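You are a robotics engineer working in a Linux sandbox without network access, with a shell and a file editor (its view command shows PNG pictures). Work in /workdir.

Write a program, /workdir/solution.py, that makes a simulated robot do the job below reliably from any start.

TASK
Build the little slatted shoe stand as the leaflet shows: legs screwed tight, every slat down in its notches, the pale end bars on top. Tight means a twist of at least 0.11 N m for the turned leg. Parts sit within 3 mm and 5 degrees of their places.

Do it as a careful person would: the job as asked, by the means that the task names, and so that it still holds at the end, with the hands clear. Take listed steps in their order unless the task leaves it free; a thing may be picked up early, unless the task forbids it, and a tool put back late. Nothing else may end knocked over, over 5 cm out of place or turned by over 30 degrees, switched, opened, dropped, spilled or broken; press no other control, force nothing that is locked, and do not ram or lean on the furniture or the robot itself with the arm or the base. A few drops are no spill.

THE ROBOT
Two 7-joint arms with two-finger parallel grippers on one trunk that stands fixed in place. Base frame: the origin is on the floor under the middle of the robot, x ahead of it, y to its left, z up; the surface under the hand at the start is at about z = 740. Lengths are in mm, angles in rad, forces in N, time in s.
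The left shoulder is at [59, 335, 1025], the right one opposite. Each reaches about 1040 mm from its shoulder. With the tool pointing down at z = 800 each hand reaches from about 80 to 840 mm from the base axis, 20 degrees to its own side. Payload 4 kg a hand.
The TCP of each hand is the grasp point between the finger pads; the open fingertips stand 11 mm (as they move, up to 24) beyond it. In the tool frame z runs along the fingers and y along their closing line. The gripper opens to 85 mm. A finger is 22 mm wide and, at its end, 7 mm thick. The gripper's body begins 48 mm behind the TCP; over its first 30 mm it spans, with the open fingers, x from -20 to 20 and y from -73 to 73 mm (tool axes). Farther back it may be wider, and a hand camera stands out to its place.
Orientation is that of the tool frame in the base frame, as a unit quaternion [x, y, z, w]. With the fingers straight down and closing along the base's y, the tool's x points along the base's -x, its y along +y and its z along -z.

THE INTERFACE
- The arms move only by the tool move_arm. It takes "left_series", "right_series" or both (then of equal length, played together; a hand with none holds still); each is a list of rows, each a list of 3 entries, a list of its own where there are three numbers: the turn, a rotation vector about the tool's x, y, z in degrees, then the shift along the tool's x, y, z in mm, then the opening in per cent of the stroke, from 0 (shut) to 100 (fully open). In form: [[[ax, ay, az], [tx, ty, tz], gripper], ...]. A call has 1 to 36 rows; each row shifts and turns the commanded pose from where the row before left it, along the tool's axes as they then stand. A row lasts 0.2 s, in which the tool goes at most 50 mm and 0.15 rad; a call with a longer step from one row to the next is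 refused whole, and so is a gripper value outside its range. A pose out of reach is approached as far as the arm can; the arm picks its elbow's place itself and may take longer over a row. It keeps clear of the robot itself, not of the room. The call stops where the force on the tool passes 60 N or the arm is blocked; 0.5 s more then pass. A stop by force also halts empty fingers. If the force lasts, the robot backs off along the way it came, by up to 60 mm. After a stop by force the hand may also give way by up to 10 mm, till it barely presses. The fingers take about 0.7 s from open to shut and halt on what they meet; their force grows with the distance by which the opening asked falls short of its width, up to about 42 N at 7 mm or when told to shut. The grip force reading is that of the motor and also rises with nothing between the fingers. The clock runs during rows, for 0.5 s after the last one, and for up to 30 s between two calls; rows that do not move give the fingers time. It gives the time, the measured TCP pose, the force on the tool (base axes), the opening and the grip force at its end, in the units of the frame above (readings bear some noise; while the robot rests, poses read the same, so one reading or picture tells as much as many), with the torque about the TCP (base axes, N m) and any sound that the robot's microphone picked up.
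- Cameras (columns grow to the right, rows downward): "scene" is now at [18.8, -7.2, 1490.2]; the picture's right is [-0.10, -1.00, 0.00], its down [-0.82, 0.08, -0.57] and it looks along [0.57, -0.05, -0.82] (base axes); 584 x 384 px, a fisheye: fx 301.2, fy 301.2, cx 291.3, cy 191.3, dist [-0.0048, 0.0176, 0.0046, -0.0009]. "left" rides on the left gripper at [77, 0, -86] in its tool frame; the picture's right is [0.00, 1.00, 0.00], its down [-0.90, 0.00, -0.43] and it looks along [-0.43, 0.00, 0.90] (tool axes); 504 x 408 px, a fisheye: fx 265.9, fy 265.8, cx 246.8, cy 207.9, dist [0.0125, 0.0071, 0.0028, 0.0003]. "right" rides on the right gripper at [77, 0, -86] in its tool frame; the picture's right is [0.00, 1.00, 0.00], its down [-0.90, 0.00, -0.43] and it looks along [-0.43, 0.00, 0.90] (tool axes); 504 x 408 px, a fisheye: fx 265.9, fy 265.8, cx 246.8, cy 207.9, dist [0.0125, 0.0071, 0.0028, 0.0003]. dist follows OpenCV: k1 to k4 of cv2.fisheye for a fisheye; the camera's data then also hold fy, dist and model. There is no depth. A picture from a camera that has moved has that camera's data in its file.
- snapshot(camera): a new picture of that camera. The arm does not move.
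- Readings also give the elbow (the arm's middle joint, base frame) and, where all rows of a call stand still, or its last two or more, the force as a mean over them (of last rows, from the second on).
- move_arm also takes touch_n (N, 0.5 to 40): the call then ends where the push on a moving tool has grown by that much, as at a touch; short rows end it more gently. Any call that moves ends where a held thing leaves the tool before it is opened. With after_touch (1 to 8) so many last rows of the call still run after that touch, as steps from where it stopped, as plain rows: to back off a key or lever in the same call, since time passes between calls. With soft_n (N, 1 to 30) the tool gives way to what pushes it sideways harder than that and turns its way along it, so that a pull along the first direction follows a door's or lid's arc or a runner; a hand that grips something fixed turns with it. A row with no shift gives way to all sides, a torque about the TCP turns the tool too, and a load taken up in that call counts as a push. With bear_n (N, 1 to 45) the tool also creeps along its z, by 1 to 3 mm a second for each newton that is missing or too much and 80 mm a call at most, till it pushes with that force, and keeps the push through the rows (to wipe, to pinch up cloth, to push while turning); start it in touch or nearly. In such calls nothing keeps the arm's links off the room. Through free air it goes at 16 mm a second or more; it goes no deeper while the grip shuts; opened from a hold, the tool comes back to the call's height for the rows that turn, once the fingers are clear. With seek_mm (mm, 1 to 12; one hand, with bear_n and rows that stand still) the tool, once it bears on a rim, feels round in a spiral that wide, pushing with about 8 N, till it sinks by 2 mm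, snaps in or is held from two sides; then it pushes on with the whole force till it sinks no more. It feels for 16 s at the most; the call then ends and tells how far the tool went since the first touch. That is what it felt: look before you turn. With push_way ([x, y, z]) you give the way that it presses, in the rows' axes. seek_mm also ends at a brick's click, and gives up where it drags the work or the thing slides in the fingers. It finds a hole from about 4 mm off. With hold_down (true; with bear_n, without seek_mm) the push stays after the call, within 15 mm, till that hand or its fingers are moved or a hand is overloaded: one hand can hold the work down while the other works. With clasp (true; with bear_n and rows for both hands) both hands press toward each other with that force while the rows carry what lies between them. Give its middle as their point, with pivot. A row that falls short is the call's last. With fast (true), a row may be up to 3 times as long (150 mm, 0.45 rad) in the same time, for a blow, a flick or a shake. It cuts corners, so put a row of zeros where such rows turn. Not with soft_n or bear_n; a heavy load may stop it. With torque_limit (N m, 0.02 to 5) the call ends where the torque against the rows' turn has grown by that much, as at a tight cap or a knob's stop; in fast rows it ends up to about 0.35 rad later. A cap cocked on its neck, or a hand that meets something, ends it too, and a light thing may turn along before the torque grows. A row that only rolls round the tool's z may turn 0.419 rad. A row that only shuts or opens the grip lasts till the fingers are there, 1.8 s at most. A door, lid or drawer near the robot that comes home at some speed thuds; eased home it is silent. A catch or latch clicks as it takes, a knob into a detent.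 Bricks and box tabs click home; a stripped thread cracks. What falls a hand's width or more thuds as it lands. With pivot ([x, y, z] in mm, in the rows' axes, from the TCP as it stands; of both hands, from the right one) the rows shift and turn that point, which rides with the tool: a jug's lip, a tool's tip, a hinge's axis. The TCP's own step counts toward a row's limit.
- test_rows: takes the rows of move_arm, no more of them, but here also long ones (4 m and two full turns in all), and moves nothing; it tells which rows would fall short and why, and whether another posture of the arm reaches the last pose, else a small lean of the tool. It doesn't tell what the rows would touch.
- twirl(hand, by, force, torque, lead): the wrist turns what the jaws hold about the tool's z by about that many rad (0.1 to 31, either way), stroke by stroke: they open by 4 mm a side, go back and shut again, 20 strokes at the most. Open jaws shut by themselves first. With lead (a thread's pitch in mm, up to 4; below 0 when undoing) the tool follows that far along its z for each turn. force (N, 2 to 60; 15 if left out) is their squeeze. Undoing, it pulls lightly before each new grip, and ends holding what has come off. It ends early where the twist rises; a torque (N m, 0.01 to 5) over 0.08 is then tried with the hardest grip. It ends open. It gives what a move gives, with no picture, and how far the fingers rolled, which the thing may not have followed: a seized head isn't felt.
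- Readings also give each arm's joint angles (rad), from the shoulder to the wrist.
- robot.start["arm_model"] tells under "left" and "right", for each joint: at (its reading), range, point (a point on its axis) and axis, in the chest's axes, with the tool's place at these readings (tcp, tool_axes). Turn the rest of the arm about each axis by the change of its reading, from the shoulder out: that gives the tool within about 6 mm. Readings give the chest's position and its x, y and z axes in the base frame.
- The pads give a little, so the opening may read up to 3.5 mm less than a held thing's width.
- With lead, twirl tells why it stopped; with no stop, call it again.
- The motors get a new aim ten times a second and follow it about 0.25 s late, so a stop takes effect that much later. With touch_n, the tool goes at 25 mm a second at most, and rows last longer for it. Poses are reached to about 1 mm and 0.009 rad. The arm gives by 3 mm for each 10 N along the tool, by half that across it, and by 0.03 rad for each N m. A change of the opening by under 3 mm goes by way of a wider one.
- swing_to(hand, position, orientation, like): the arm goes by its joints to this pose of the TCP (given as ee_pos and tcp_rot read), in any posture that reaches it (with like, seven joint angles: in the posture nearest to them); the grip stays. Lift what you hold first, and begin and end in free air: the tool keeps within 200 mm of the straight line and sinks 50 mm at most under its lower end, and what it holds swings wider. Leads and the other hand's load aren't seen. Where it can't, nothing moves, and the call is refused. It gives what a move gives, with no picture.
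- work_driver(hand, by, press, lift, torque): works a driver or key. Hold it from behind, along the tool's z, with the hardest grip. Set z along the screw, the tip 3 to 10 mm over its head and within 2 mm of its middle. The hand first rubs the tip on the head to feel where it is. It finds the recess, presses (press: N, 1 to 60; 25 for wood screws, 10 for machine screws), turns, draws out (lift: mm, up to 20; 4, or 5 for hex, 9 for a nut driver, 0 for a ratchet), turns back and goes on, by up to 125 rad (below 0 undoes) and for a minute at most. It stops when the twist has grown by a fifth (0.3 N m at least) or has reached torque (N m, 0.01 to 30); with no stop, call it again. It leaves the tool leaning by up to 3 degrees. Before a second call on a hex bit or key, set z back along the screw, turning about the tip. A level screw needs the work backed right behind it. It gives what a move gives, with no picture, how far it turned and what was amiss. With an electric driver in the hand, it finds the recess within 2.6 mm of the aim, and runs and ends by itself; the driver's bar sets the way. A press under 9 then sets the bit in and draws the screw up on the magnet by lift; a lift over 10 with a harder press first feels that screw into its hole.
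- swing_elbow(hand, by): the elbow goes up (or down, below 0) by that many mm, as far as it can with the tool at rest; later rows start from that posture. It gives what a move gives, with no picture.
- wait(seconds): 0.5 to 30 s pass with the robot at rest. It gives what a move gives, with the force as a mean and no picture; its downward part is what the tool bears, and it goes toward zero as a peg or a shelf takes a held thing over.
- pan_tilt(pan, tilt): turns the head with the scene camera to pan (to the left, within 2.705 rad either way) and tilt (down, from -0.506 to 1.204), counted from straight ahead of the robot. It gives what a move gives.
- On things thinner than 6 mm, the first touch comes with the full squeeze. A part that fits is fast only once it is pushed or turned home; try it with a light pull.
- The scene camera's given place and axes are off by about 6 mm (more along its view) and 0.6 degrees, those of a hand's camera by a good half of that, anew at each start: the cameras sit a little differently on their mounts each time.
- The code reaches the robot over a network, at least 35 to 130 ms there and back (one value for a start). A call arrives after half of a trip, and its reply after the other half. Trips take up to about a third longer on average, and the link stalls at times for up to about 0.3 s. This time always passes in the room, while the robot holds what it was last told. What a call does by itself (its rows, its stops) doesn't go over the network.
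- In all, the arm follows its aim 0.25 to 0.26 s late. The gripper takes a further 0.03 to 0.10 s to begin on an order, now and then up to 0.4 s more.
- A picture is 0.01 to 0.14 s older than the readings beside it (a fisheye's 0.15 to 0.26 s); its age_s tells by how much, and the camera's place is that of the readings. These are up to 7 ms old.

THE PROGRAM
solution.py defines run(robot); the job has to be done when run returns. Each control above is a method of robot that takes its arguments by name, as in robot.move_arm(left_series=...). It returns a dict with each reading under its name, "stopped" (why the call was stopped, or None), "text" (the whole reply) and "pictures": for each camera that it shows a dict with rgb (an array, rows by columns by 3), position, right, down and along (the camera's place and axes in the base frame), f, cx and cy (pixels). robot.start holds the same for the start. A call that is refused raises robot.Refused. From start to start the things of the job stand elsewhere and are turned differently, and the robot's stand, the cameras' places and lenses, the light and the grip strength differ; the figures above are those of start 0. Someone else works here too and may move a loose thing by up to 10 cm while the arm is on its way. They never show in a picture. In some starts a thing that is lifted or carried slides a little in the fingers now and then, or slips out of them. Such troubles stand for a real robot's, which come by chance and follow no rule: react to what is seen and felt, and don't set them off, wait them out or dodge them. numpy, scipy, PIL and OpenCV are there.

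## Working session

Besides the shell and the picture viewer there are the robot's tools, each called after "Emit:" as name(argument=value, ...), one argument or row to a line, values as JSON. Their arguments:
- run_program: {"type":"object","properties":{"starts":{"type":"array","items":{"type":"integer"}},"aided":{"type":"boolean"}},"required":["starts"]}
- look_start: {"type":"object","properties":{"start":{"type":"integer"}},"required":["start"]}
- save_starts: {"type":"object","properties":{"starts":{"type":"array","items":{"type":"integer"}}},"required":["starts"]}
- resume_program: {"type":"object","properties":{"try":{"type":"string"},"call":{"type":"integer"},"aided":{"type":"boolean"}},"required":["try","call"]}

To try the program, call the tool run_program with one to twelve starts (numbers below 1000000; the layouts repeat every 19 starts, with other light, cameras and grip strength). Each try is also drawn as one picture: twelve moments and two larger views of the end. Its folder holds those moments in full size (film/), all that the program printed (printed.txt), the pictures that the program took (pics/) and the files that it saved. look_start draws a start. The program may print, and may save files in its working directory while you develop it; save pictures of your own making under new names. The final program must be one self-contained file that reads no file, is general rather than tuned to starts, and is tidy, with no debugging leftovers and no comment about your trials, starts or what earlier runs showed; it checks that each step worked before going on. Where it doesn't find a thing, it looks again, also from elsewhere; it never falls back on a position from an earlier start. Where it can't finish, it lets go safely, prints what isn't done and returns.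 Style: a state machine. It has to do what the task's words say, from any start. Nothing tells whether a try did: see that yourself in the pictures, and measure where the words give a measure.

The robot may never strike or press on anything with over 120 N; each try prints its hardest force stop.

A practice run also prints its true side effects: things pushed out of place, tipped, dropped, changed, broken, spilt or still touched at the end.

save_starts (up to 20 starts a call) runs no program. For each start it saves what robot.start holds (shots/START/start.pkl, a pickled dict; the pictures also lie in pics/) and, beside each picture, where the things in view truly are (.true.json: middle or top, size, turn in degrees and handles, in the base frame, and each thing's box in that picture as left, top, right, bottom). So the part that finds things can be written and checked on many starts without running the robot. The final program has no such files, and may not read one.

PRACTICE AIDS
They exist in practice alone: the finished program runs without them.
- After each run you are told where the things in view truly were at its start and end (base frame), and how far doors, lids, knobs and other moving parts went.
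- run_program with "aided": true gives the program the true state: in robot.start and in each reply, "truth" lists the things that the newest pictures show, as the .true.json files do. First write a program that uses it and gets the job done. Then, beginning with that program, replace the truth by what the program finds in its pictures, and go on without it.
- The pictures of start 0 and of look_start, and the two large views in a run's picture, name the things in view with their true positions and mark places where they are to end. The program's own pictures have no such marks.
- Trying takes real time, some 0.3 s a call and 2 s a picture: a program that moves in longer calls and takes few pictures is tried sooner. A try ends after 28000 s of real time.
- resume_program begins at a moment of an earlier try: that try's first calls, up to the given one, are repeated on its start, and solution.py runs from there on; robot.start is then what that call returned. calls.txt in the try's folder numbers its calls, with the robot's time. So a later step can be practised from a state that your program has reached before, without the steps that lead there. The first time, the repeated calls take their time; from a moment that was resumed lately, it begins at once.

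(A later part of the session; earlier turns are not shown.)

```bash
cd /workdir; cat src/e_planner.py
```

```text
# --------------------------------------------------------------------------------------- planning

LOOK_HEIGHT = 70.0      # of the tool over a grasp, for the last look at the part
HOVER = 9.0             # of a part over the rim of its place
RELEASE = 5.0           # by which the fingers open to let go
TALLEST = MAT_Z + LEG_LENGTH
FOOTPRINT = np.array([box(-168, 168, -78, 78, -50, 50)])    # of the frame


def grasps_of(thing):
    """Tool poses on a part, counted from the part, with a cost for each."""
    shape, result = thing.shape, []
    if shape is LEG:
        lying = tilt_of(thing.pose) > deg(20)
        for yaw, lean in itertools.product(range(0, 360, 180 if lying else 30), (0, 15, -15, 30, -30, 45, -45, 55, -55)):
            tip = pose(0, 0, LEG_SHOULDER - 10, deg(yaw)) @ DOWN @ pose(pitch=deg(lean))
            result.append((tip @ pose(z=-14 if abs(lean) < 40 else -19), abs(lean) / 15))
    else:
        turn = pose(roll=np.pi / 2 * quarter_turns(thing))
        half = np.abs(turn[:3, :3].T @ shape.half)
        spread = 22.0 if shape is RAIL else 12.0
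        for yaw, lean, offset, rise in itertools.product((0, 180), range(-30, 31, 10), range(-3, 4), (0, 2.5, 5, 9, 13)):
            tip = 3.0 + rise + 11 * np.sin(deg(abs(lean))) - half[2] + (4 if shape is RAIL else 0)
            if tip < half[2] - 3:
                tool = turn @ pose(offset * spread, 0, tip, deg(yaw)) @ DOWN @ pose(pitch=deg(lean)) @ pose(z=-24)
                sees_end_face = shape is SLAT and abs(apply(tool, CAMERA)[0]) > half[0]
                result.append((tool, abs(lean) / 12 + abs(offset) ** 1.3 * 0.7 + rise / 1.5 + 1.5 * sees_end_face))
    return np.array([tool for tool, _ in result]), np.array([cost for _, cost in result])


def quarter_turns(thing):
    """How many quarter turns about its length a part is from lying the right way up."""
    return 0 if thing.shape is LEG else int(np.round(np.arctan2(-thing.pose[2, 1], thing.pose[2, 2]) / (np.pi / 2)))


def grip_width(thing):
    return 2 * thing.shape.half[2 if quarter_turns(thing) % 2 else 1]


@dataclass
class Plan:
    arm: Arm
    part: Thing
    grasp: np.ndarray       # the tool's pose, counted from the part
    opening: float
    target: np.ndarray      # the part's pose at its place or at a free spot
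    turn: float             # about the vertical, to the one of its like poses that the part takes there
    place: Place            # None at a free spot


class Planner:
    """Chooses parts, hands and grasps, and finds ways over the table."""

    def __init__(self, scene, arms):
        self.scene, self.arms = scene, arms
        self.known = {}     # openings found for grasps, while the scene stays the same

    def gap(self, tool, width, but=None):
        """The least room that the hand has at this pose."""
        skin = apply(tool, hand_skin(round(width)))
        skin = skin[skin[:, 2] < MAT_Z + 10]
        room = (skin[:, 2] - self.scene.ground(skin)).min(initial=10.0) + 1.0
        if room < 0:
            return room
        points = self.scene.cloud(but, apply(tool, (0, 0, -90)), 210)
        points = apply(inverse(tool), points[points[:, 2] > tool[2, 3] - 50])
        distances = box_distance(points[(np.abs(points[:, :2]) < (115, 83)).all(1)], hand_boxes(width))
        distances[:, 4:] -= 3.0     # all but the fingers' ends keep further off
        return min(room, distances.min(initial=np.inf))

    def opening(self, tool, width, but, spares=(22, 14, 9, 6)):
        """The widest opening that leaves room round the fingers, and its cost."""
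        for rank, spare in enumerate(spares):
            if self.gap(tool, width + spare, but) > min(spare / 3, 3.0) and self.gap(tool, width, but) > 2.0:
                return width + spare, 0.7 * rank
        return None, np.inf

    def plan(self, parts, goals, active=None):
        """The cheapest way to bring one of the parts to one of the goals, each a pose and its place or None."""
        options, limit = [], np.inf
        for part, arm in itertools.product(parts, self.arms):
            grasps, costs = grasps_of(part)
            picks = part.pose @ grasps
            variety = np.random.default_rng(part.failures).uniform(1, 3, len(costs))
            costs = costs + arm.strain(picks) + (arm is not active) + part.failures * variety
            costs[arm.stretch(shifted(picks, z=LOOK_HEIGHT)) > FULL_REACH - 4] = np.inf
            for (target, place), turn in itertools.product(goals, part.shape.turns):
                puts = shifted(turned(target, turn) @ grasps, z=HOVER + (place.depth if place else 0))
                total = (costs + arm.strain(puts) + np.abs(arm.roll_joint(puts) - arm.roll_joint(picks)) / 2
                         + norm(part.middle[:2] - target[:2, 3]) / 150)
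                if place and part.shape is LEG:     # it is screwed on with the tool on its axis
                    total[grasps[:, 2, 2] > -0.999] = np.inf
                options += [(total[i], part, arm, i, grasps[i], target, turn, place) for i in np.flatnonzero(total < limit)]
        best, known = None, self.known
        for cost, part, arm, index, grasp, target, turn, place in sorted(options, key=lambda option: option[0]):
            if cost >= limit:
                break
            width = grip_width(part)
            if (part, index) not in known:
                known[part, index] = self.opening(part.pose @ grasp, width, part)
            opening, extra = known[part, index]
            if cost + extra < limit and self.opening(turned(target, turn) @ grasp, width, part, (RELEASE,))[0]:
                best, limit = Plan(arm, part, grasp, opening, target, turn, place), cost + extra
        return best

    def free_spots(self, part, near):
        """Poses on the mat with room all round for this part, the nearest to a place first."""
        scene, chart = self.scene, self.scene.chart(5.0)
        taken = scene.heights(chart, scene.things(part), 30.0) > 0
        spots = []
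        yaws = {LEG: (0,), RAIL: (0, 90, 180, 270)}.get(part.shape, (90, 0))
        for x, y, yaw in itertools.product(range(-420, 421, 30), range(-240, 261, 25), yaws):
            spot = scene.laid(part.shape, scene.mat.pose @ pose(x, y, 0, deg(yaw)), np.inf)
            points = apply(spot, part.shape.skin[::3])
            if any(norm(spot[:2, 3] - point[:2]) < 70 for point in scene.blocked):
                continue
            if not taken[chart.cells(points)].any() and scene.ground(points, -8.0).min() == MAT_Z:
                spots.append(spot)
        return sorted(spots, key=lambda spot: norm(spot[:2, 3] - near[:2]))

    def tipped(self, part, spot):
        """The pose at a spot from which a part that lies on its side falls a quarter turn toward upright."""
        turns = quarter_turns(part)
        half = part.shape.half[[2, 1] if turns % 2 else [1, 2]]
        roll = -turns * np.pi / 2 + np.sign(turns) * (np.arctan2(*half) + deg(12))
        return self.scene.laid(part.shape, spot @ pose(roll=roll), np.inf)

    def next_move(self, parts, goals, active):
        self.known = {}
        upright = [part for part in parts if not quarter_turns(part)]
        return self.plan(upright, goals, active) or self.plan_relay(parts, goals, active)

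    def plan_relay(self, parts, goals, active):
        """Moves a part to a free spot from which it can be brought to one of the goals."""
        middle = np.mean([target[:3, 3] for target, _ in goals], axis=0)
        for part in sorted(parts, key=lambda each: norm(each.middle - middle) + 200 * each.failures):
            near = part.middle if quarter_turns(part) else np.array([middle[0] - 170, middle[1] / 2])
            for spot in self.free_spots(part, near)[:120:3]:
                found = self.plan([part], [(self.tipped(part, spot) if quarter_turns(part) else spot, None)], active)
                if found and (quarter_turns(part) or self.plan([Thing(part.shape, spot)], goals)):
                    return found
        return None

    def can_take(self, part):
        """Whether some hand has ample room to grasp the part."""
        grasps, costs = grasps_of(part)
        picks = part.pose @ grasps
        costs = costs + np.min([arm.strain(picks) for arm in self.arms], axis=0)
        return any(self.gap(picks[i], grip_width(part) + 30) > 4 for i in np.argsort(costs)[:25] if costs[i] < np.inf)

    def plan_clearing(self, parts, active):
        """Moves away one of the parts that lie so near the stand that it would come to stand in the hand's way."""
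        scene, ahead = self.scene, Planner(self.scene.finished(), self.arms)
        self.known = {}
        for part in parts:
            skin = apply(inverse(scene.frame.pose) @ part.pose, part.shape.skin)
            if box_distance(skin, FOOTPRINT).min() < 100 and not quarter_turns(part) and not ahead.can_take(part):
                spots = (spot for spot in self.free_spots(part, part.middle) if ahead.can_take(Thing(part.shape, spot)))
                found = self.plan([part], [(spot, None) for spot in itertools.islice(spots, 8)], active)
                if found:
                    return found
        return None

    def plan_put_away(self, arm):
        """Finds a free spot for the part that the hand holds, however it holds it."""
        part, grasp = Thing(arm.held.shape, arm.tool @ arm.held.pose), inverse(arm.held.pose)
        for spot in self.free_spots(part, part.middle):
            for turn in sorted(part.shape.turns, key=lambda each: arm.strain(shifted(turned(spot, each) @ grasp, z=HOVER))):
                tool = turned(spot, turn) @ grasp
                if arm.strain(shifted(tool, z=HOVER)) < np.inf and self.gap(tool, arm.width + RELEASE) > 0:
                    return Plan(arm, part, grasp, arm.width + RELEASE, spot, turn, None)
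        return None

    def frame_shift(self, leeway):
        """The least shift of the frame that brings all studs within easy reach, as far as there is room."""
        scene = self.scene
        tools = np.array([scene.frame.pose @ pose(x, y, BLOCK_TOP + LEG_SHOULDER + 25) @ DOWN for x, y in STUDS])
        points = np.vstack([apply(thing.pose, thing.shape.skin) for thing in (scene.leaflet, *scene.loose)])
        points = points[box_distance(apply(inverse(scene.frame.pose), points), FOOTPRINT)[:, 0] < leeway + 10]

        def gap(shift):
            local = apply(inverse(shifted(scene.frame.pose, *shift)), points)
            return box_distance(local, FOOTPRINT).min(initial=np.inf)

        def cost(shift):
            worst = np.min([arm.stretch(shifted(tools, *shift)) for arm in self.arms], axis=0).max()
            return max(worst - (EASY_REACH - 4), 0) + 0.01 * norm(shift)

        least = min(gap((0, 0)), 8.0)
        shifts = [shift for shift in itertools.product(range(-40, 1, 4), range(-40, 41, 4))
                  if norm(shift) <= leeway and min(gap(shift), gap(np.array(shift) / 2)) >= least]
        return np.array(min(shifts, key=cost), float)

    def route(self, arm, goal, floor=0.0):
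        """Poses that lift the hand and its part over all things and bring it straight down to the goal."""
        scene, chart = self.scene, self.scene.chart(5.0)
        points = hand_skin(round(max(arm.width, arm.opening)))
        if arm.held:
            points = np.vstack([points, apply(arm.held.pose, arm.held.shape.skin)])
        legs = [thing for thing in scene.loose if thing.shape is LEG]
        straight = [arm.aim, *arm.between(arm.aim, goal, 35.0, 0.135)]
        bow = np.sin(np.linspace(0, np.pi, len(straight)))[:, None] * unit(arm.shoulder[:2] - goal[:2, 3])
        for round_legs, margin, over in ((110, 25, 20), (40, 20, 15), (10, 8, 8)):
            heights = np.maximum(scene.heights(chart, scene.things(), margin), scene.heights(chart, legs, round_legs))
            heights = np.maximum(heights, max(floor, MAT_Z))
            for detour in (0, 80, 160):
                poses = np.array([shifted(tool, *(detour * way)) for tool, way in zip(straight, bow)])
                clouds = [apply(tool, points) for tool in poses]
                z = poses[:, 2, 3] + [max((heights[chart.cells(each)] + over - each[:, 2]).max(), 0) for each in clouds]
                z = np.max([z, np.r_[z[1:], z[-1]], np.r_[z[0], z[:-1]]], axis=0)
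                poses[:, 2, 3] = np.minimum(np.maximum.accumulate(z), np.maximum.accumulate(z[::-1])[::-1])
                if arm.stretch(poses).max() < max(FULL_REACH - 3, arm.stretch(arm.aim) + 1):
                    return [*poses, goal]
        raise Mishap(f"the {arm.name} arm has no free way to its goal")
```

```bash
cd /workdir; cat src/f_builder.py
```

```text
# ---------------------------------------------------------------------------------- state machine

class State(Enum):
    CALIBRATE = auto()      # find the frame, calibrate the hand cameras on it and find the parts
    CHOOSE = auto()         # pick the next part, its place, the hand and the grasp
    MAKE_ROOM = auto()      # draw the frame nearer if a stud is out of reach
    LOOK = auto()           # measure the part once more from just above it
    GRASP = auto()
    MEASURE = auto()        # find how the part lies in the fingers
    INSERT = auto()         # carry the part to its place and lower it until it is in
    SCREW = auto()
    VERIFY = auto()         # let go and see that the part sits
    SET_DOWN = auto()       # put the part on a free spot, to take it anew
    RECOVER = auto()        # after a mishap: empty the hand
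    SURVEY = auto()         # look over the whole table again
    INSPECT = auto()        # look over the finished stand
    FINISH = auto()


# Viewpoints of the left hand, mirrored for the right one: x and y from the frame's middle, z, yaw, lean, roll.
TABLE_VIEWS = [(-170, 400, 1000, 200), (10, 480, 1000, 180), (-130, 330, 1000, 90), (60, 300, 1000, 90),
               (15, 170, 1000, 0), (-150, 170, 1000, 0)]
FURTHER_VIEWS = [(-200, 150, 1000, 180), (-60, 520, 1000, 250), (100, 380, 1000, 135), (-200, 450, 1000, 60),
                 (60, 400, 1000, 30), (-250, 60, 1000, 20)]
FRAME_VIEWS = [(-70, 60, 945, 0, -30), (-20, 110, 965, 0, 0, 30), (0, 20, 860, 0), (-20, 40, 945, 90),
               (-40, 40, 945, 180)]
STAND_VIEWS = [(-10, 90, 1000, 0), (-140, 90, 975, 0, -30)]

SWING_HEIGHT = 1100.0       # of the tool, for a change of posture
TIGHTENING_TORQUE = 0.2     # N m
THREAD_PITCH = 1.25
FRAME_LEEWAY = 38.0         # how far the frame may be drawn from where it stood
MOST_MISHAPS = 12
MOST_TRIES = 4              # to get a part into its place, before it is measured again
MOST_MEASUREMENTS = 4       # of a part in the fingers, before it is taken anew


class Builder:
    def __init__(self, robot):
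        self.link = Link(robot)
        self.arms = [Arm(self.link, "right"), Arm(self.link, "left")]
        self.scene = self.planner = self.plan = self.active = None
        self.first_frame = self.lifted = self.aim = None
        self.mishaps = self.idle_surveys = self.pulls = self.measurements = 0

    def run(self):
        handlers = {State.CALIBRATE: self.calibrate, State.CHOOSE: self.choose, State.MAKE_ROOM: self.make_room,
                    State.LOOK: self.look, State.GRASP: self.grasp, State.MEASURE: self.measure, State.INSERT: self.insert,
                    State.SCREW: self.screw, State.VERIFY: self.verify, State.SET_DOWN: self.set_down,
                    State.RECOVER: self.recover, State.SURVEY: self.survey, State.INSPECT: self.inspect}
        state = State.CALIBRATE
        while state is not State.FINISH:
            try:
                state = handlers[state]()
            except Mishap as mishap:
                self.say(f"{state.name.lower()}: {mishap.args[0]}")
                self.mishaps += 1
                state = State.RECOVER if self.mishaps <= MOST_MISHAPS else State.FINISH
        self.finish()

    def say(self, text):
        print(f"[{self.link.readings['time']:6.0f} s] {text}")

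    # Moving and looking

    def go(self, arm, goal, floor=0.0):
        if self.active not in (None, arm):
            self.park(self.active)
        self.active = arm
        if arm.overturned():
            arm.move(shifted(arm.aim, z=max(SWING_HEIGHT - arm.aim[2, 3], 0)))
            arm.swing(parking_pose(arm))
        arm.move(*self.planner.route(arm, goal, floor), wary=floor < TALLEST and not self.scene.all_found(arm.held))

    def park(self, arm):
        arm.opening = STROKE
        arm.move(*self.planner.route(arm, parking_pose(arm), TALLEST))
        self.active = None

    def tour(self, arm, stops):
        x, y = self.scene.frame.middle[:2]
        views, arm.opening = [], STROKE
        for dx, dy, z, yaw, lean, roll in ((*stop, 0, 0)[:6] for stop in stops):
            above = pointing(x + dx, y + arm.side * dy, max(z, 965), arm.side * yaw, lean, -arm.side * roll)
            self.go(arm, shifted(arm.within_reach(above), z=z - above[2, 3]), TALLEST)
            views.append(arm.view())
        return views

    def arms_in_turn(self):
        return sorted(self.arms, key=lambda arm: arm is not self.active)

    def let_go(self, arm):
        """Opens a little, draws the fingers off the part and rises to where the camera sees it."""
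        arm.held = None
        arm.grip(arm.width + RELEASE)
        sideways = arm.aim[:3, 1]
        clear = shifted(arm.aim, *(24 * unit(np.array([0, 0, 1.0]) - sideways[2] * sideways)))
        arm.play(arm.between(arm.aim, clear, 8.0, 0.1))
        arm.opening = STROKE
        arm.move(arm.within_reach(shifted(clear, z=LOOK_HEIGHT - 24)))

    # States

    def calibrate(self):
        for arm in self.arms:
            arm.opening = STROKE
            high = shifted(arm.aim, z=max(1050 - arm.aim[2, 3], 0))
            arm.move(high, *arm.between(high, parking_pose(arm), 40.0, 0.135))
        frame = self.spot_frame()
        self.scene = Scene(frame, shifted(frame, 10, 0, MAT_Z - frame[2, 3]))
        self.planner = Planner(self.scene, self.arms)
        views = [view for arm in self.arms for view in self.tour(arm, TABLE_VIEWS + FRAME_VIEWS)]
        near = [view for view in views if norm(view.eye[:2] - frame[:2, 3]) < 330]
        frame, mounts = calibrate(near, frame, ())
        for view in views:
            view.set_mount(mounts[view.camera])
        checks = [fit([view], FRAME, frame, slack(0.1, 0.01), passes=FINE[-1:]) for view in near]
        if np.mean([check.good(0.55) for check in checks]) < 0.8:
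            raise Mishap("the views of the frame don't agree")
        self.link.mounts, self.first_frame = mounts, frame
        self.scene = Scene(frame, find_mat(views, frame[:3, 3]).pose)
        self.planner = Planner(self.scene, self.arms)
        self.find_parts(views)
        return State.CHOOSE

    def spot_frame(self):
        chart = Chart((250, -500), (950, 500), 3.0)
        for pan, tilt in ((0, 0.95), (0, 0.75), (0.4, 0.95), (-0.4, 0.95)):
            self.link.call("pan_tilt", pan=pan, tilt=tilt)
            view = self.link.view("scene")
            image = chart.hull([view], [view.clear], "red", MAT_Z + FRAME_HEIGHT)
            for x, y, yaw in chart.matches(image, FRAME_TEMPLATE, 0.5, 3):
                guess = pose(x, y, MAT_Z + FRAME_HEIGHT, yaw)
                found = fit([view], FRAME, guess, slack((20, 20, 0.01), (0.01, 0.01, 5)), passes=COARSE[1:4])
                if found.good(0.35):
                    return found.pose
        raise Mishap("the frame isn't seen")

    def find_parts(self, views):
        scene = self.scene
        scene.find_parts(views)
        if not scene.all_found():
            scene.find_parts(views + [view for arm in self.arms_in_turn() for view in self.tour(arm, FURTHER_VIEWS)])
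        self.say("loose: " + ", ".join(f"{sum(each.shape is shape for each in scene.loose)} x {shape.name}" for shape in PARTS))

    def choose(self):
        scene, planner = self.scene, self.planner
        places = scene.open_places()
        if not places:
            return State.INSPECT
        shape = places[0].shape
        if shape is LEG:
            if self.pulls < 2 and not scene.built(LEG) and self.frame_shift().any():
                return State.MAKE_ROOM
            places = [place for place in places if place.pose[1, 3] < 0] or places      # the far studs come first
        parts = [thing for thing in scene.loose if thing.shape is shape]
        for part in filter(scene.on_stud, parts):
            parts, places = [part], [scene.on_stud(part)]
        goals = [(scene.target(place), place) for place in places]
        later = [thing for thing in scene.loose if thing.shape is not shape] if shape in (LEG, RAIL) else []
        self.plan = planner.plan_clearing(later, self.active) or planner.next_move(parts, goals, self.active)
        if self.plan:
            return State.LOOK
        self.say(f"no {shape.name} can be brought to its place")
        self.idle_surveys += 1
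        return State.SURVEY if self.idle_surveys <= 2 else State.FINISH

    def frame_shift(self):
        return self.planner.frame_shift(FRAME_LEEWAY - norm((self.scene.frame.pose - self.first_frame)[:2, 3]))

    def make_room(self):
        scene, shift = self.scene, self.frame_shift()
        self.pulls += 1
        grasps = [pose(x, 0, -13, yaw) @ DOWN @ pose(z=-24) for x in (-STUD_X, STUD_X) for yaw in (-np.pi / 2, np.pi / 2)]
        options = [(arm.strain(shifted(scene.frame.pose @ grasp, z=LOOK_HEIGHT)), arm, grasp)
                   for arm in self.arms for grasp in grasps if self.planner.gap(scene.frame.pose @ grasp, 38, scene.frame) > 2]
        cost, arm, grasp = min(options, key=lambda option: option[0], default=(np.inf, None, None))
        if cost == np.inf:
            return State.CHOOSE
        self.say(f"drawing the frame by {shift} mm")
        self.go(arm, shifted(scene.frame.pose @ grasp, z=LOOK_HEIGHT))
        if not scene.locate_stand([arm.view()]):
            raise Mishap("the frame isn't where it was")
        self.close_on(arm, scene.frame.pose @ grasp, 38, 24)
        before = arm.tool
        blocked = arm.feel(shifted(arm.aim, *shift), 20)
        scene.frame.pose = shifted(scene.frame.pose, *(arm.tool - before)[:2, 3])
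        arm.grip(34)
        arm.move(shifted(arm.aim, z=30), step=10.0)
        arm.opening = STROKE
        arm.move(shifted(arm.aim, z=LOOK_HEIGHT - 30))
        if blocked or not scene.locate_stand([arm.view()]):
            raise Mishap("the frame did not follow")
        return State.CHOOSE

    def look(self):
        scene, arm, part = self.scene, self.plan.arm, self.plan.part
        arm.opening = STROKE
        self.go(arm, shifted(part.pose @ self.plan.grasp, z=LOOK_HEIGHT))
        view, before = arm.view(), part.pose
        if not scene.refresh(view, part):
            part.failures += 1
            raise Mishap(f"the {part.shape.name} isn't where it was")
        change = to_twist(inverse(before) @ part.pose)
        return State.GRASP if norm(change[:3]) < 4 and norm(change[3:]) < deg(6) else State.CHOOSE

    def close_on(self, arm, tool, opening, width):
        """Lowers the open fingers round a thing and shuts them on it."""
        sideways = tool[:3, 1]
        up = unit(np.array([0, 0, 1.0]) - sideways[2] * sideways)
        arm.opening = opening
        arm.move(shifted(tool, *(45 * up)), step=10.0)
        arm.play(arm.between(arm.aim, shifted(tool, *(26 * up)), 4.0, 0.1))
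        touched = arm.feel(tool, 6.0, 3.0)
        if touched and (arm.tool - tool)[:3, 3] @ up > 2.5:
            arm.move(shifted(tool, z=LOOK_HEIGHT))
            raise Mishap("the fingers met something on the way down")
        arm.sharpen_aim()
        arm.grip(0)
        if not width - 4 < arm.width < width + 3:
            found = arm.width
            arm.grip(opening)
            arm.move(shifted(tool, z=LOOK_HEIGHT))
            raise Mishap(f"the fingers shut at {found:.0f} mm, not at {width:.0f} mm")

    def grasp(self):
        plan, arm, part = self.plan, self.plan.arm, self.plan.part
        part.failures += 1
        self.close_on(arm, part.pose @ plan.grasp, plan.opening, grip_width(part))
        part.failures -= 1
        arm.held = Thing(part.shape, clamped(part.shape, inverse(arm.tool) @ part.pose))
        self.scene.loose.remove(part)
        if self.scene.on_stud(part):
            plan.place = self.scene.on_stud(part)
            return State.SCREW
        arm.move(shifted(arm.aim, z=4), shifted(arm.aim, z=30), step=12.0)
        self.lifted, self.measurements, self.aim = arm.aim, 0, plan.place and Aim(plan.place.play)
        return State.MEASURE

    def measure(self):
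        arm = self.plan.arm
        if self.measurements:
            self.go(arm, self.lifted)
        self.measurements += 1
        view = arm.view()
        found = Grip(view, arm.held).measure()
        if not found.good(0.5):
            raise Mishap(f"the {arm.held.shape.name} isn't seen in the {arm.name} hand")
        arm.held.pose = clamped(arm.held.shape, inverse(view.tool) @ found.pose)
        return State.INSERT if self.plan.place else State.SET_DOWN

    def tool_at(self, target):
        """The tool's pose that brings the held part to this pose, turned as planned."""
        plan, held = self.plan, self.plan.arm.held
        if held.shape is LEG:
            tool = turned(target, plan.turn) @ plan.grasp
            if plan.place:      # the tool stays upright, to turn about the stud
                return shifted(tool, *(target - tool @ held.pose)[:3, 3])
            upright = target @ inverse(held.pose)
            return turned_about(upright, target, yaw_of(tool @ inverse(upright)))
        return turned(target, plan.turn) @ inverse(held.pose)

    def insert(self):
        scene, arm, place = self.scene, self.plan.arm, self.plan.place
        self.go(arm, shifted(self.tool_at(scene.target(place)), z=place.depth + HOVER))
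        for _ in range(MOST_TRIES):
            view = arm.view()
            if self.measurements < MOST_MEASUREMENTS and not Grip(view, arm.held).as_before():
                return State.MEASURE
            part = Thing(place.shape, view.tool @ arm.held.pose)
            if not scene.locate_stand([view], [part]):
                raise Mishap("the stand isn't where it was")
            scene.locate_rails([view], [part])
            seat = self.tool_at(scene.target(place))
            if not self.fit_to_insert(seat):
                raise Mishap(f"the {place.shape.name} has slid too far in the fingers")
            goal = shifted(seat, *self.aim.best())
            if self.lower(arm, place, goal):
                return State.SCREW if place.shape is LEG else State.VERIFY
            self.aim.missed_at((arm.tool - seat)[:2, 3])
            arm.move(shifted(arm.aim, z=goal[2, 3] + place.depth + HOVER - arm.aim[2, 3]), step=5.0)
        if self.measurements < MOST_MEASUREMENTS:
            return State.MEASURE
        self.plan.part.failures += 1
        raise Mishap(f"{place.name} doesn't go in")

    def lower(self, arm, place, goal):
        """Lowers the part gently, presses it home once it has entered, and tells whether it is down."""
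        def height():
            return (arm.tool - goal)[2, 3]

        arm.move(shifted(goal, z=place.depth + HOVER), step=5.0)
        arm.play(arm.between(arm.aim, shifted(goal, z=place.depth + 3), 1.0, 0.1))
        arm.sharpen_aim()
        arm.feel(shifted(goal, z=-5), 3.0 if place.shape is SLAT else 5.0, 1.5 if place.shape is SLAT else 2.0)
        if place.shape is LEG:
            return -2.0 < height() < place.depth - 4
        for force in (10.0,) if place.shape is SLAT else (10.0, 15.0):
            if 1.3 < height() < place.depth - 1.6:
                arm.feel(shifted(goal, z=-6), force, 1.5)
        if place.shape is SLAT and 1.3 <= height() < place.depth - 2.2:
            arm.move(shifted(goal, z=place.depth + HOVER), step=5.0)
            raise Mishap(f"{place.name} stops short of the notches' floor")
        return -2.5 < height() < (1.3 if place.shape is SLAT else 2.5)

    def fit_to_insert(self, seat):
        arm, place = self.plan.arm, self.plan.place
        foot = arm.held.pose[:3, 3]
        if place.shape is LEG and (tilt_of(seat @ arm.held.pose) > deg(2) or norm(foot[:2]) > 4.5 or foot[2] > 131):
            return False
        return arm.stretch(shifted(seat, z=place.depth + HOVER)) < FULL_REACH and self.planner.gap(seat, arm.width) > 0

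    def screw(self):
        arm, rolled = self.plan.arm, 0.0
        arm.held = None
        while rolled < 45:
            reply = self.link.call("twirl", hand=arm.name, by=25, force=20, torque=TIGHTENING_TORQUE, lead=THREAD_PITCH)
            arm.take_bearings()
            arm.opening = arm.width
            rolled += max(abs(reply["fingers rolled"]), 5.0)
            if reply["stopped"] and "torque asked for" in reply["stopped"]:
                return State.VERIFY
        self.let_go(arm)
        raise Mishap(f"{self.plan.place.name} doesn't come tight")

    def verify(self):
        scene, arm, place = self.scene, self.plan.arm, self.plan.place
        self.let_go(arm)
        views = [arm.view()]
        scene.locate_stand(views, [Thing(place.shape, scene.target(place))])
        found = scene.locate_built(views, place, SEATED[place.shape is LEG])
        if found.good(0.55) and scene.seat(place, found.pose):
            self.say(f"{place.name} is in")
            self.idle_surveys = 0
            return State.CHOOSE
        if found.good(0.55):
            scene.loose.append(Thing(place.shape, tidied(place.shape, found.pose)))
        raise Mishap(f"{place.name} doesn't sit in its place")

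    def set_down(self):
        scene, plan, arm = self.scene, self.plan, self.plan.arm
        tool = self.tool_at(plan.target)
        scene.blocked.append(plan.target[:3, 3])        # until it has proved free
        self.go(arm, shifted(tool, z=HOVER))
        arm.feel(shifted(tool, z=-6), 3.0, 1.5)
        if (arm.tool - tool)[2, 3] > 5:
            arm.move(shifted(tool, z=30))
            raise Mishap("the spot isn't free")
        scene.blocked.pop()
        part = Thing(arm.held.shape, arm.tool @ arm.held.pose, plan.part.failures)
        self.let_go(arm)
        self.say(f"a {part.shape.name} is set down to be taken anew")
        if not scene.settle(arm.view(), part):
            raise Mishap(f"the {part.shape.name} did not stay where it was put")
        return State.CHOOSE

    def recover(self):
        if not self.link.mounts:
            return State.CALIBRATE
        for arm in self.arms:
            if arm.held:
                self.plan = self.planner.plan_put_away(arm)
                if self.plan is None:
                    return State.FINISH
                return State.SET_DOWN
        return State.SURVEY

    def survey(self):
        views = [view for arm in self.arms_in_turn() for view in self.tour(arm, TABLE_VIEWS)]
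        self.check_stand(views)
        self.find_parts(views)
        return State.CHOOSE

    def check_stand(self, views):
        """Measures the stand; parts that are no longer in their places count as missing."""
        scene = self.scene
        views = sorted(views, key=lambda view: norm(view.eye - scene.frame.middle))[:4]
        if not (scene.locate_stand(views) or scene.search_stand(views)):
            raise Mishap("the stand isn't found")
        for place in scene.places:
            if place.seated is not None and not scene.still_seated(views, place):
                self.say(f"{place.name} is not in its place")
                place.seated = None
        scene.claim_places(views)

    def inspect(self):
        self.check_stand([view for arm in self.arms_in_turn() for view in self.tour(arm, STAND_VIEWS)])
        return State.SURVEY if self.scene.open_places() else State.FINISH

    def finish(self):
        for arm in self.arms_in_turn() if self.scene else ():
            try:
                if arm.held:
                    arm.feel(shifted(arm.aim, z=MAT_Z - arm.aim[2, 3]), 3.0, 4.0)
                    self.let_go(arm)
                self.park(arm)
            except Mishap as mishap:
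                self.say(f"finish: {mishap.args[0]}")
        undone = [place.name for place in self.scene.places if place.seated is None] if self.scene else ["everything"]
        self.say("not done: " + ", ".join(undone) if undone else "the shoe stand is built")


def clamped(shape, T):
    """A part's pose in the tool frame once the fingers have squared and centred it."""
    if shape is LEG:
        return T @ pose(yaw=np.arctan2(-T[1, 0], T[1, 1]))
    nearest = np.abs(T[1, :3]).argmax()
    axis = T[:3, nearest] * np.sign(T[1, nearest])
    T = from_twist(np.r_[0, 0, 0, np.cross(axis, (0, 1, 0))]) @ T
    return shifted(T, y=-T[1, 3])


class Aim:
    """Where a place may truly be, counted from where it is seen; each miss rules out a patch."""

    STEP = 0.2

    def __init__(self, play):
        self.play = play
        self.grid = np.stack(np.meshgrid(*2 * [np.arange(-20, 21) * self.STEP]), -1)
        distance = norm(self.grid, axis=-1)
        self.belief = np.exp(-0.5 * (distance / 0.5) ** 2) + 0.03 * np.exp(-0.5 * (distance / 1.5) ** 2)

    def best(self):
        chance = cv2.GaussianBlur(self.belief, (0, 0), 0.7 * self.play / self.STEP, borderType=cv2.BORDER_CONSTANT)
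        return self.grid[np.unravel_index(chance.argmax(), chance.shape)]

    def missed_at(self, offset):
        self.belief *= 0.05 + ramp(np.abs(self.grid - offset).max(-1), self.play - 0.4, self.play + 0.3)


def parking_pose(arm):
    return pointing(450, arm.side * 600, 1070, arm.side * 150)


def turned_about(T, centre, yaw):
    return turned(centre, yaw) @ inverse(centre) @ T


PARTS = (SLAT, LEG, RAIL, BAR)


def run(robot):
    Builder(robot).run()
```

```bash
cd /workdir; cat src/c_scene.py; cat dev/wrap.py; cat dev/build.sh
```

```text
# ------------------------------------------------------------------------------------------ scene

@dataclass(eq=False)
class Place:
    """Where a part belongs, counted from the frame."""
    name: str
    shape: Shape
    pose: np.ndarray
    depth: float                # how far the part sinks from where it could catch on a rim
    seated: np.ndarray = None   # the pose in which the part was seen there

    @property
    def play(self):
        """How far the part may be off and still go in."""
        return 0.9 if self.shape is SLAT else 1.1


def leaflet_steps():
    shoulder = BLOCK_TOP + LEG_SHOULDER
    dowel = LEG_LENGTH - LEG_SHOULDER
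    across = np.pi / 2
    return [
        [Place(f"lower slat {i + 1}", SLAT, pose(x, 0, 7 - NOTCH_DEPTH, across), NOTCH_DEPTH)
         for i, x in enumerate(LOWER_NOTCHES)],
        [Place(f"leg {i + 1}", LEG, pose(x, y, BLOCK_TOP), STUD_TOP - BLOCK_TOP) for i, (x, y) in enumerate(STUDS)],
        [Place(f"rail {i + 1}", RAIL, pose(0, y, shoulder + 11, np.pi * (y > 0)), dowel)
         for i, y in enumerate((STUD_Y, -STUD_Y))],
        [Place(f"upper slat {i + 1}", SLAT, pose(x, 0, shoulder + 22 + 7 - NOTCH_DEPTH, across), NOTCH_DEPTH)
         for i, x in enumerate(UPPER_NOTCHES)],
        [Place(f"end bar {i + 1}", BAR, pose(x, 0, shoulder + 22 + 6.5, across), dowel - 22)
         for i, x in enumerate((-STUD_X, STUD_X))]]


def tidied(shape, T):
    """Of the poses that look the same, the one with z most upward; a lying leg gets its x upward."""
    if shape is LEG:
        return T @ pose(yaw=np.arctan2(T[2, 1], T[2, 0]) if tilt_of(T) > deg(20) else -yaw_of(T))
    return T @ pose(roll=np.pi) if shape is not RAIL and T[2, 2] < 0 else T


def overlap(one, other):
    """The share of a thing's skin that lies in or at another."""
    points = apply(inverse(other.pose) @ one.pose, one.shape.skin)
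    return (box_distance(points, other.shape.bulk).min(1) < -2.5).mean()


class Scene:
    """What is known of the table: the furniture, the stand so far and the loose parts."""

    def __init__(self, frame, mat):
        self.frame, self.mat, self.leaflet = Thing(FRAME, frame), Thing(MAT, mat), Thing(LEAFLET, mat)
        self.steps = leaflet_steps()
        self.places = [place for step in self.steps for place in step]
        self.loose = []
        self.blocked = []       # points of the mat where a part could not be set down

    def built(self, *shapes):
        return [Thing(place.shape, self.frame.pose @ place.seated) for place in self.places
                if place.seated is not None and (place.shape in shapes or not shapes)]

    def finished(self):
        """The table as it will be in the end."""
        scene = Scene(self.frame.pose, self.mat.pose)
        for place in scene.places:
            place.seated = place.pose
        return scene

    def things(self, *but):
        return [thing for thing in (self.frame, self.leaflet, *self.built(), *self.loose) if thing not in but]

    def open_places(self):
        """The places still empty in the first step of the leaflet that isn't done."""
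        empty = ([place for place in step if place.seated is None] for step in self.steps)
        return next((places for places in empty if places), [])

    def missing(self, shape):
        needed = sum(place.shape is shape and place.seated is None for place in self.places)
        return needed - sum(thing.shape is shape for thing in self.loose)

    def all_found(self, held=None):
        return sum(self.missing(shape) for shape in PARTS) <= (held is not None)

    def ground(self, points, margin=2.0):
        """The height of the mat or the table under these points; before the table's edge it is lower."""
        local = apply(inverse(self.mat.pose), points)
        on_mat = (np.abs(local[..., :2]) < MAT.half[:2] + margin).all(-1)
        return np.where(on_mat, MAT_Z, np.where(local[..., 1] < TABLE_TOP[1, 1] + RIM + margin, TABLE_Z, TABLE_Z - 20))

    def chart(self, cell):
        corners = apply(self.mat.pose, box_skin([TABLE_TOP], 1e4))[:, :2]
        return Chart(corners.min(0) - 30, corners.max(0) + 30, cell)

    def cloud(self, but, near, radius):
        """The points on all things that lie within the radius of a place."""
        clouds = [apply(thing.pose, thing.shape.skin) for thing in self.things(but)
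                  if norm(thing.middle - near) < radius + norm(thing.shape.half)]
        points = np.vstack([np.zeros((0, 3)), *clouds])
        return points[norm(points - near, axis=1) < radius]

    def heights(self, chart, things, margin):
        """A map of the things' heights, spread by the margin."""
        image = np.zeros(chart.grid.shape[:2], np.float32)
        for thing in things:
            points = apply(thing.pose, thing.shape.skin)
            np.maximum.at(image, chart.cells(points), points[:, 2])
        size = 2 * int(np.ceil(margin / chart.cell)) + 1
        return cv2.dilate(image, cv2.getStructuringElement(cv2.MORPH_ELLIPSE, (size, size)))

    # Measuring the stand

    def target(self, place):
        """The pose that a part has to take; an upper slat goes where the rails' notches are seen to be."""
        T, rails = self.frame.pose @ place.pose, self.built(RAIL)
        if place.shape is RAIL:         # a little outward on its dowels, which leaves the slats more room
            return T @ pose(y=-0.4)
        if place.shape is SLAT and len(rails) == 2:
            near, far = (apply(rail.pose, (side * place.pose[0, 3], 0, 0)) for side, rail in zip((-1, 1), rails))
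            return pose(*(near + far)[:2] / 2, T[2, 3], np.arctan2(*(near - far)[1::-1]))
        return T

    def locate_stand(self, views, in_front=()):
        """Fits the frame with its legs and rails; tells whether it was found."""
        riders = [Thing(place.shape, place.seated) for place in self.places
                  if place.seated is not None and place.shape in (LEG, RAIL)]
        others = [*in_front, *self.built(SLAT, BAR), *self.loose]
        for shift, turn, passes in ((3, 1, FINE), (10, 4, (("rgb", 12), ("rgb", 8), ("rgb", 5), *FINE))):
            found = fit(views, FRAME, self.frame.pose, slack((shift, shift, 0.01), (0.01, 0.01, turn)), others, passes, riders)
            if found.good(0.6, 25):
                self.frame.pose = found.pose
                return True
        return False

    def search_stand(self, views):
        """Looks for the stand farther from where it was; tells whether it was found."""
        before = self.frame.pose
        chart = Chart(before[:2, 3] - 330, before[:2, 3] + 330, 3.0)
        image = chart.hull(views, [view.clear for view in views], "red", before[2, 3])
        for x, y, yaw in chart.matches(image, STAND_TEMPLATE, 0.4, 4):
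            self.frame.pose = pose(x, y, before[2, 3], yaw + np.pi * (np.cos(yaw - yaw_of(before)) < 0))
            if self.locate_stand(views):
                return True
        self.frame.pose = before
        return False

    def locate_built(self, views, place, freedom, in_front=()):
        """Fits the part at a place, beginning where it was last seen or else where it belongs."""
        seated, place.seated = place.seated, None
        others = [*in_front, *self.things()]
        place.seated = seated
        guess = self.target(place) if seated is None else self.frame.pose @ seated
        return fit(views, place.shape, guess, freedom, others, FINE)

    def locate_rails(self, views, in_front):
        """Follows the rails, which have a little play on their dowels."""
        for place in self.places:
            if place.shape is RAIL and place.seated is not None:
                found = self.locate_built(views, place, slack((0.7, 0.7, 0.3), (0.3, 0.1, 0.3)), in_front)
                if found.good(0.6, 60):
                    self.seat(place, found.pose)

    def seat(self, place, T):
        """Records a part at its place if this pose is near enough to it."""
        error = to_twist(inverse(self.frame.pose @ place.pose) @ T)
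        if norm(error[:2]) > 2.4 or abs(error[2]) > 3.0 or norm(error[3:]) > deg(4):
            return False
        place.seated = place.pose if place.shape is LEG else place.pose @ pose(*error[:2], yaw=error[5])
        return True

    def still_seated(self, views, place):
        """Only a clear view of the place counts against the part."""
        found = self.locate_built(views, place, SEATED[place.shape is LEG])
        if found.good(0.75, 120) and place.shape is not LEG:
            return self.seat(place, found.pose)
        return found.count < 120 or found.score > 0.3

    def on_stud(self, thing):
        """The open place on whose stud this leg stands, if any."""
        return next((place for place in self.open_places() if place.shape is thing.shape is LEG
                     and norm((thing.pose - self.target(place))[:3, 3]) < 9 and tilt_of(thing.pose) < deg(10)), None)

    def claim_places(self, views):
        """Looks for parts that lie at open places. A leg there still counts as loose, until it is tight."""
        for place in self.open_places():
            lying = [thing for thing in self.loose if norm(thing.middle - apply(self.target(place), place.shape.centre)) < 9]
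            others = [thing for thing in self.things() if thing not in lying]
            found = fit(views, place.shape, self.target(place), SEATED[place.shape is LEG], others, FINE)
            if found.good(0.65, 60) and (place.shape is LEG or self.seat(place, found.pose)):
                self.loose = [thing for thing in self.loose if thing not in lying]
                if place.shape is LEG:
                    self.loose.append(Thing(LEG, found.pose, sum(thing.failures for thing in lying)))

    # Finding the loose parts

    def measure(self, views, thing, guesses, freedom, passes=COARSE):
        """Fits a part in the few views that show most of it from near by."""
        others = self.things(thing)
        points = apply(guesses[0], thing.shape.edges[::5, :3])

        def worth(view):
            seen = view.shows(view.project(points)) & ~view.hidden(points, others)
            return seen.mean() / norm(view.eye - points.mean(0)) ** 2

        chosen = sorted(views, key=worth, reverse=True)[:4]
        fits = [fit(chosen, thing.shape, guess, freedom, others, passes) for guess in guesses]
        top = max(each.score for each in fits)
        return max((self.rested(chosen, thing.shape, each, others) for each in fits if each.score >= top - 0.1),
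                   key=lambda each: each.score)

    def rested(self, views, shape, found, others):
        """Fits again with the part flat, if it lies nearly so and its middle is over the highest ground under it."""
        T = found.pose
        points = apply(T, shape.skin)
        ground, level = self.ground(points, -2.0), self.ground(apply(T, shape.centre), -2.0)
        axis = np.eye(3)[np.abs(T[2, :3]).argmax()]
        up = axis * np.sign(T[2, :3])
        if not found.good(0.4):
            return found
        if ground.max() > level or points[:, 2].min() > level + 5 or T[2, :3] @ up < 0.97:
            sunk = np.clip((ground - points[:, 2]).max() - 0.5, 0, 3)
            return Fit(shifted(T, z=sunk), found.score, found.count)
        T = T @ from_twist(np.r_[0, 0, 0, np.cross(up, T[2, :3])])
        T = shifted(T, z=level - apply(T, shape.skin)[:, 2].min())
        return fit(views, shape, T, slack(2.05 - 2 * axis, 0.05 + 2 * axis), others, FINE)

    def adopt(self, views, shape, guesses, freedom):
        """Takes a part into the scene if one of the guesses leads to a good fit in a free place."""
        thing = Thing(shape, guesses[0])
        if self.missing(shape) <= 0 or any(overlap(thing, other) > 0.15 for other in self.things()):
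            return
        found = self.measure(views, thing, guesses, freedom)
        thing.pose = tidied(shape, found.pose)
        sunk = TABLE_Z - apply(thing.pose, shape.skin)[:, 2].min()
        if found.good(0.55, 50) and sunk < 4 and all(overlap(thing, other) < 0.05 for other in self.things()):
            self.loose.append(thing)

    def masks(self, views):
        """For each view, the part of it that shows the table inside its rim and nothing known so far."""
        corners = [(*TABLE_TOP[ends, [0, 1]], TABLE_Z - MAT_Z) for ends in ([0, 0], [1, 0], [1, 1], [0, 1])]
        rim = apply(self.mat.pose, np.vstack(polygon(corners, 40)[::-1])[:, :3])
        return [view.shadow(self.things()) & view.region(rim) for view in views]

    def find_standing_legs(self, views, chart):
        masks = self.masks(views)
        image = known_mean([chart.hull(views, masks, "red", MAT_Z + z, 2) for z in (20, 40, 60, 80)], 2)
        for x, y, _ in chart.matches(image * self.on_table(chart), POST_TEMPLATE, 0.3, 14, turns=1):
            guess = pose(x, y, self.ground((x, y, 0)))
            self.adopt(views, LEG, [guess], slack((8, 8, 4), (2, 2, 0.01)))

    def find_lying(self, views, chart, shape, length, width, attitudes, floor):
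        fuse = chart.mean if shape is BAR else chart.hull
        image = fuse(views, self.masks(views), shape.colour, MAT_Z + 5)
        for x, y, yaw in chart.matches(image, stick_template(length, width), floor, self.missing(shape) + 6):
            guesses = [self.laid(shape, pose(x, y, 0, yaw) @ attitude @ pose(*-shape.centre)) for attitude in attitudes]
            self.adopt(views, shape, guesses, slack(6, (12, 4, 5)) if shape is not LEG else slack(8, (5, 5, 0.01)))

    def on_table(self, chart):
        local = apply(inverse(self.mat.pose), np.dstack([chart.grid, chart.grid[..., 0] * 0]))
        return ((local > TABLE_TOP[0]) & (local < TABLE_TOP[1])).all(-1)

    def laid(self, shape, T, margin=2.0):
        """The pose moved up or down until the part rests at the ground's mean height."""
        points = apply(T, shape.skin)
        return shifted(T, z=self.ground(points, margin).mean() - points[:, 2].min())

    def refresh(self, view, part):
        """Measures a part from near by; tells whether it and the things round it are still there."""
        found = self.measure([view], part, [part.pose], STILL[part.shape is LEG], COARSE[1:])
        if not found.good(0.6):
            return False
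        part.pose = found.pose
        if part.shape is SLAT and tilt_of(part.pose) < deg(5):      # its rounded edges each show as two
            part.pose = fit([view], SLAT, part.pose, slack((1, 1, 0.01), (0.01, 0.01, 1)), self.things(part), OUTLINE).pose
        return True

    def settle(self, view, part):
        """Takes a part that has just been set down back into the scene; a tipped one has fallen over."""
        T, shape = part.pose, part.shape
        guesses = [T]
        if shape is not LEG and abs(T[2, 1]) > 0.3:
            roll = np.arctan2(T[2, 1], T[2, 2])
            flat = T @ pose(roll=np.trunc(roll / (np.pi / 2)) * np.pi / 2 - roll)
            guesses = [self.laid(shape, shifted(flat, *(shift * unit(T[:2, 1])))) for shift in (-16, -8, 0, 8, 16)]
        found = self.measure([view], part, guesses, slack(5, (3, 3, 0.01 if shape is LEG else 5)))
        if found.good(0.6):
            part.pose = tidied(shape, found.pose)
            self.loose.append(part)
        return found.good(0.6)

    def find_parts(self, views):
        """Checks the parts known so far against new views, and looks for all others."""
        for thing in list(self.loose):
            found = self.measure(views, thing, [thing.pose], STILL[thing.shape is LEG], FINE)
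            thing.pose = tidied(thing.shape, found.pose)
            if not found.good(0.55, 50):
                self.loose.remove(thing)
        chart = self.chart(2.0)
        if self.missing(LEG) > 0:
            self.find_standing_legs(views, chart)
        for shape, length, width, attitudes, floor in LYING:
            if self.missing(shape) > 0:
                self.find_lying(views, chart, shape, length, width, attitudes, floor)


def attitudes(yaws, rolls, pitch=0):
    return [pose(yaw=deg(yaw), pitch=deg(pitch), roll=deg(roll)) for yaw in yaws for roll in rolls]


SEATED = {False: slack(2.0, (1.5, 1.5, 1.5)), True: slack((1, 1, 3), (0.5, 0.5, 0.01))}
STILL = {False: slack(2.5, (3, 1.5, 2)), True: slack(2.5, (1.5, 1.5, 0.01))}
LYING = [(RAIL, 334, 30, attitudes((0, 180), (0, 15, -15)), 0.55),
         (SLAT, 133, 26, attitudes((0,), (0, 25, -25, 90)), 0.5),
         (BAR, 154, 28, attitudes((0,), (0, 25, -25, 90)), 0.3),
         (LEG, 117, 26, [turn @ pose(21) @ pose(pitch=np.pi / 2) for turn in attitudes((0, 180), (0,))], 0.5),
         (RAIL, 334, 24, attitudes((0, 180), (90, -90, 180)), 0.5),
         (SLAT, 133, 16, attitudes((0,), (90, 0, 25, -25)), 0.35)]


def find_mat(views, near):
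    chart = Chart(near[:2] - (500, 750), near[:2] + (500, 750), 6.0)
    image = chart.mean(views, [view.clear for view in views], "table", TABLE_Z)
    guesses = [pose(x, y, MAT_Z, yaw) for x, y, yaw in chart.matches(image, MAT_TEMPLATE, 0.2, 1, turns=36)]
    guesses.append(pose(near[0], near[1], MAT_Z, np.pi / 2))
    passes = [("colour", reach) for reach in (30, 20, 10, 5, 3)]
    fits = [fit(views, MAT, guess, slack((40, 40, 0.01), (0.01, 0.01, 4)), passes=passes) for guess in guesses]
    return max(fits, key=lambda each: each.score)




# ===== development wrapper (not part of the final program) =====
import pickle, time, traceback
np.set_printoptions(precision=2,suppress=True,linewidth=200)
DBG=open('debug.txt','w')
def dbg(*a): print(*a,file=DBG,flush=True)
def ps(T): return '%.1f %.1f %.1f | %.1f %.1f %.1f'%(*T[:3,3],*Rotation.from_matrix(T[:3,:3]).as_euler('ZYX',degrees=True))
def tw(T): t=to_twist(T); return '%.2f %.2f %.2f | %.2f %.2f %.2f'%(*t[:3],*np.degrees(t[3:]))
class Rec:
    def __init__(s,robot):
        s.robot=robot; s.start=robot.start; s.Refused=robot.Refused; s.f=open('log.pkl','wb'); s.n=0; s.truth=None
        pickle.dump(('start',{},robot.start),s.f)
    def __getattr__(s,name):
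        def f(**kw):
            r=getattr(s.robot,name)(**kw); s.n+=1; s.truth=r.get('truth',s.truth); pickle.dump((name,kw,r),s.f); s.f.flush()
            t=' / '.join(l for l in r['text'].split('\n') if not l.startswith(('left_','right_','chest','head','time')) and 'joints allow' not in l)
            if name!='snapshot' and t.strip() and 'as much as was asked' not in t: dbg('   #%d'%s.n,name,t[:400])
            return r
        return f
def _state(name):
    f=getattr(Builder,name)
    def g(self):
        p=self.plan
        try: pickle.dump(dump(self),open('state_%04d.pkl'%REC.n,'wb')) if name=='choose' else None
        except Exception as e: dbg('dump failed',e)
        dbg('== #%d t=%.0f real=%.0f %s'%(REC.n,self.link.readings['time'],time.time()-T0,name), ('%s %s -> %s part %s grasp %s open %.0f'%(p.arm.name,p.part.shape.name,p.place.name if p.place else ps(p.target),ps(p.part.pose),ps(p.grasp@DOWN),p.opening)) if name=='look' else '')
        return f(self)
    setattr(Builder,name,g)
def dump(b):
    s=b.scene
    return dict(frame=s.frame.pose,mat=s.mat.pose,loose=[(t.shape.name,t.pose,t.failures) for t in s.loose],seated=[p.seated for p in s.places],mounts=b.link.mounts,first=b.first_frame,active=b.active and b.active.name,aims=[(a.aim,a.opening) for a in b.arms],pulls=b.pulls)
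def load(b,d):
    b.scene=s=Scene(d['frame'],d['mat']); b.planner=Planner(s,b.arms); sh={x.name:x for x in PARTS}
    s.loose=[Thing(sh[n],p,f) for n,p,f in d['loose']]
    for p,x in zip(s.places,d['seated']): p.seated=x
    b.link.mounts=d['mounts']; b.first_frame=d['first']; b.pulls=d['pulls']
    for a,(aim,o) in zip(b.arms,d['aims']):
        a.aim,a.opening=aim,o
        if a.name==d['active']: b.active=a
for _n in 'calibrate choose make_room look grasp measure insert screw verify set_down recover survey inspect'.split(): _state(_n)
_fit=fit
def fit(views,shape,guess,freedom,others=(),passes=COARSE,riders=()):
    f=_fit(views,shape,guess,freedom,others,passes,riders)
    if not QUIET and (len(views)==1 and freedom[0]!=0.1 or shape is FRAME and len(views)>1): dbg('   #%d fit %s %.2f n%d'%(REC.n,shape.name,f.score,f.count),ps(f.pose),' moved',tw(inverse(guess)@f.pose))
    return f
_feel=Arm.feel
def feel(self,goal,force,step=2.0):
    r=_feel(self,goal,force,step)
    dbg('   #%d feel'%REC.n,r,'tool-goal',(self.tool-goal)[:3,3],'rot',np.degrees(to_twist(inverse(goal)@self.tool)[3:]),'F',self.read('ft_force'),'T',self.read('torque'),'z %.1f'%self.tool[2,3],'stretch %.0f'%self.stretch(self.tool),'q7 %.0f/%.0f'%(np.degrees(self.read('joint angles')[6]),np.degrees(self.roll_joint(self.tool))))
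    return r
Arm.feel=feel
_seat=Scene.seat
def seat(self,place,T):
    r=_seat(self,place,T); (QUIET and r) or dbg('   seat',place.name,r,tw(inverse(self.frame.pose@place.pose)@T)); return r
Scene.seat=seat
def near_truth(p):
    t=min(REC.truth or [],key=lambda t:norm(np.array(t['centre'])-p),default=None)
    return t and (t['centre'],t['yaw'],t['foot_top_z'])
def _g(name):
    f=getattr(Grip,name)
    def g(self):
        global QUIET
        QUIET=True; r=f(self); T=r.pose if name=='measure' else self.guess; m=apply(T,self.shape.centre)
        f_=r if name=='measure' else self.fit(self.guess,2,.5,1.2,FINE); sc=f_.score; QUIET=False
        dbg('   #%d'%REC.n,name,'%.2f'%sc,ps(DOWN@inverse(self.view.tool)@T),'change',tw(inverse(self.guess)@f_.pose),'mid',m,'truth',near_truth(m))
        return r
    setattr(Grip,name,g)
_g('measure'); _g('as_before'); QUIET=False
_say=Builder.say
def say(self,text): (' is in' in text or 'loose' in text or 'anew' in text) or _say(self,text[:70]); dbg('>> #%d'%REC.n,text)
Builder.say=say
def run(robot):
    global REC,T0
    REC=Rec(robot); T0=time.time()
    if RESUME:
        st=dict(RESUME_START); st.update(robot.start); REC.start=st
    b=Builder(REC)
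    if RESUME:
        load(b,RESUME); b.calibrate=lambda: State.CHOOSE
    try: b.run()
    except Exception: dbg(traceback.format_exc()); raise
    finally: dbg('end real=%.0f cpu=%.0f'%(time.time()-T0,time.process_time()))
RESUME=None

_ss=Scene.still_seated
def still_seated(self,views,place):
    global QUIET
    QUIET=True; f=self.locate_built(views, place, SEATED[place.shape is LEG]); r=_ss(self,views,place); QUIET=False
    if f.score<0.6 or not r: dbg('   still',place.name,r,'%.2f n%d'%(f.score,f.count))
    return r
Scene.still_seated=still_seated
#!/bin/bash
# build.sh [final | resume RUN CALL] [extra files]
cd /workdir
if [ "$1" = final ]; then cat src/*.py > solution.py; exit; fi
cat src/*.py dev/wrap.py > solution.py
if [ "$1" = resume ]; then python - "$2" "$3" >> solution.py <<'PY'
import sys,pickle,base64
d=open('/workdir/runs/%s/state_%04d.pkl'%(sys.argv[1],int(sys.argv[2])),'rb').read()
f=open('/workdir/runs/%s/log.pkl'%sys.argv[1],'rb'); last={}
for k in range(int(sys.argv[2])+1): last.update(pickle.load(f)[2])
last={k:v for k,v in last.items() if k not in('pictures','truth','text')}
print('import base64\nRESUME=pickle.loads(base64.b64decode(%r))\nRESUME_START=pickle.loads(base64.b64decode(%r))'%(base64.b64encode(d),base64.b64encode(pickle.dumps(last))))
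PY
shift 3; fi
for f in "$@"; do cat $f >> solution.py; done
python -c "import ast;ast.parse(open('/workdir/solution.py').read())"
```

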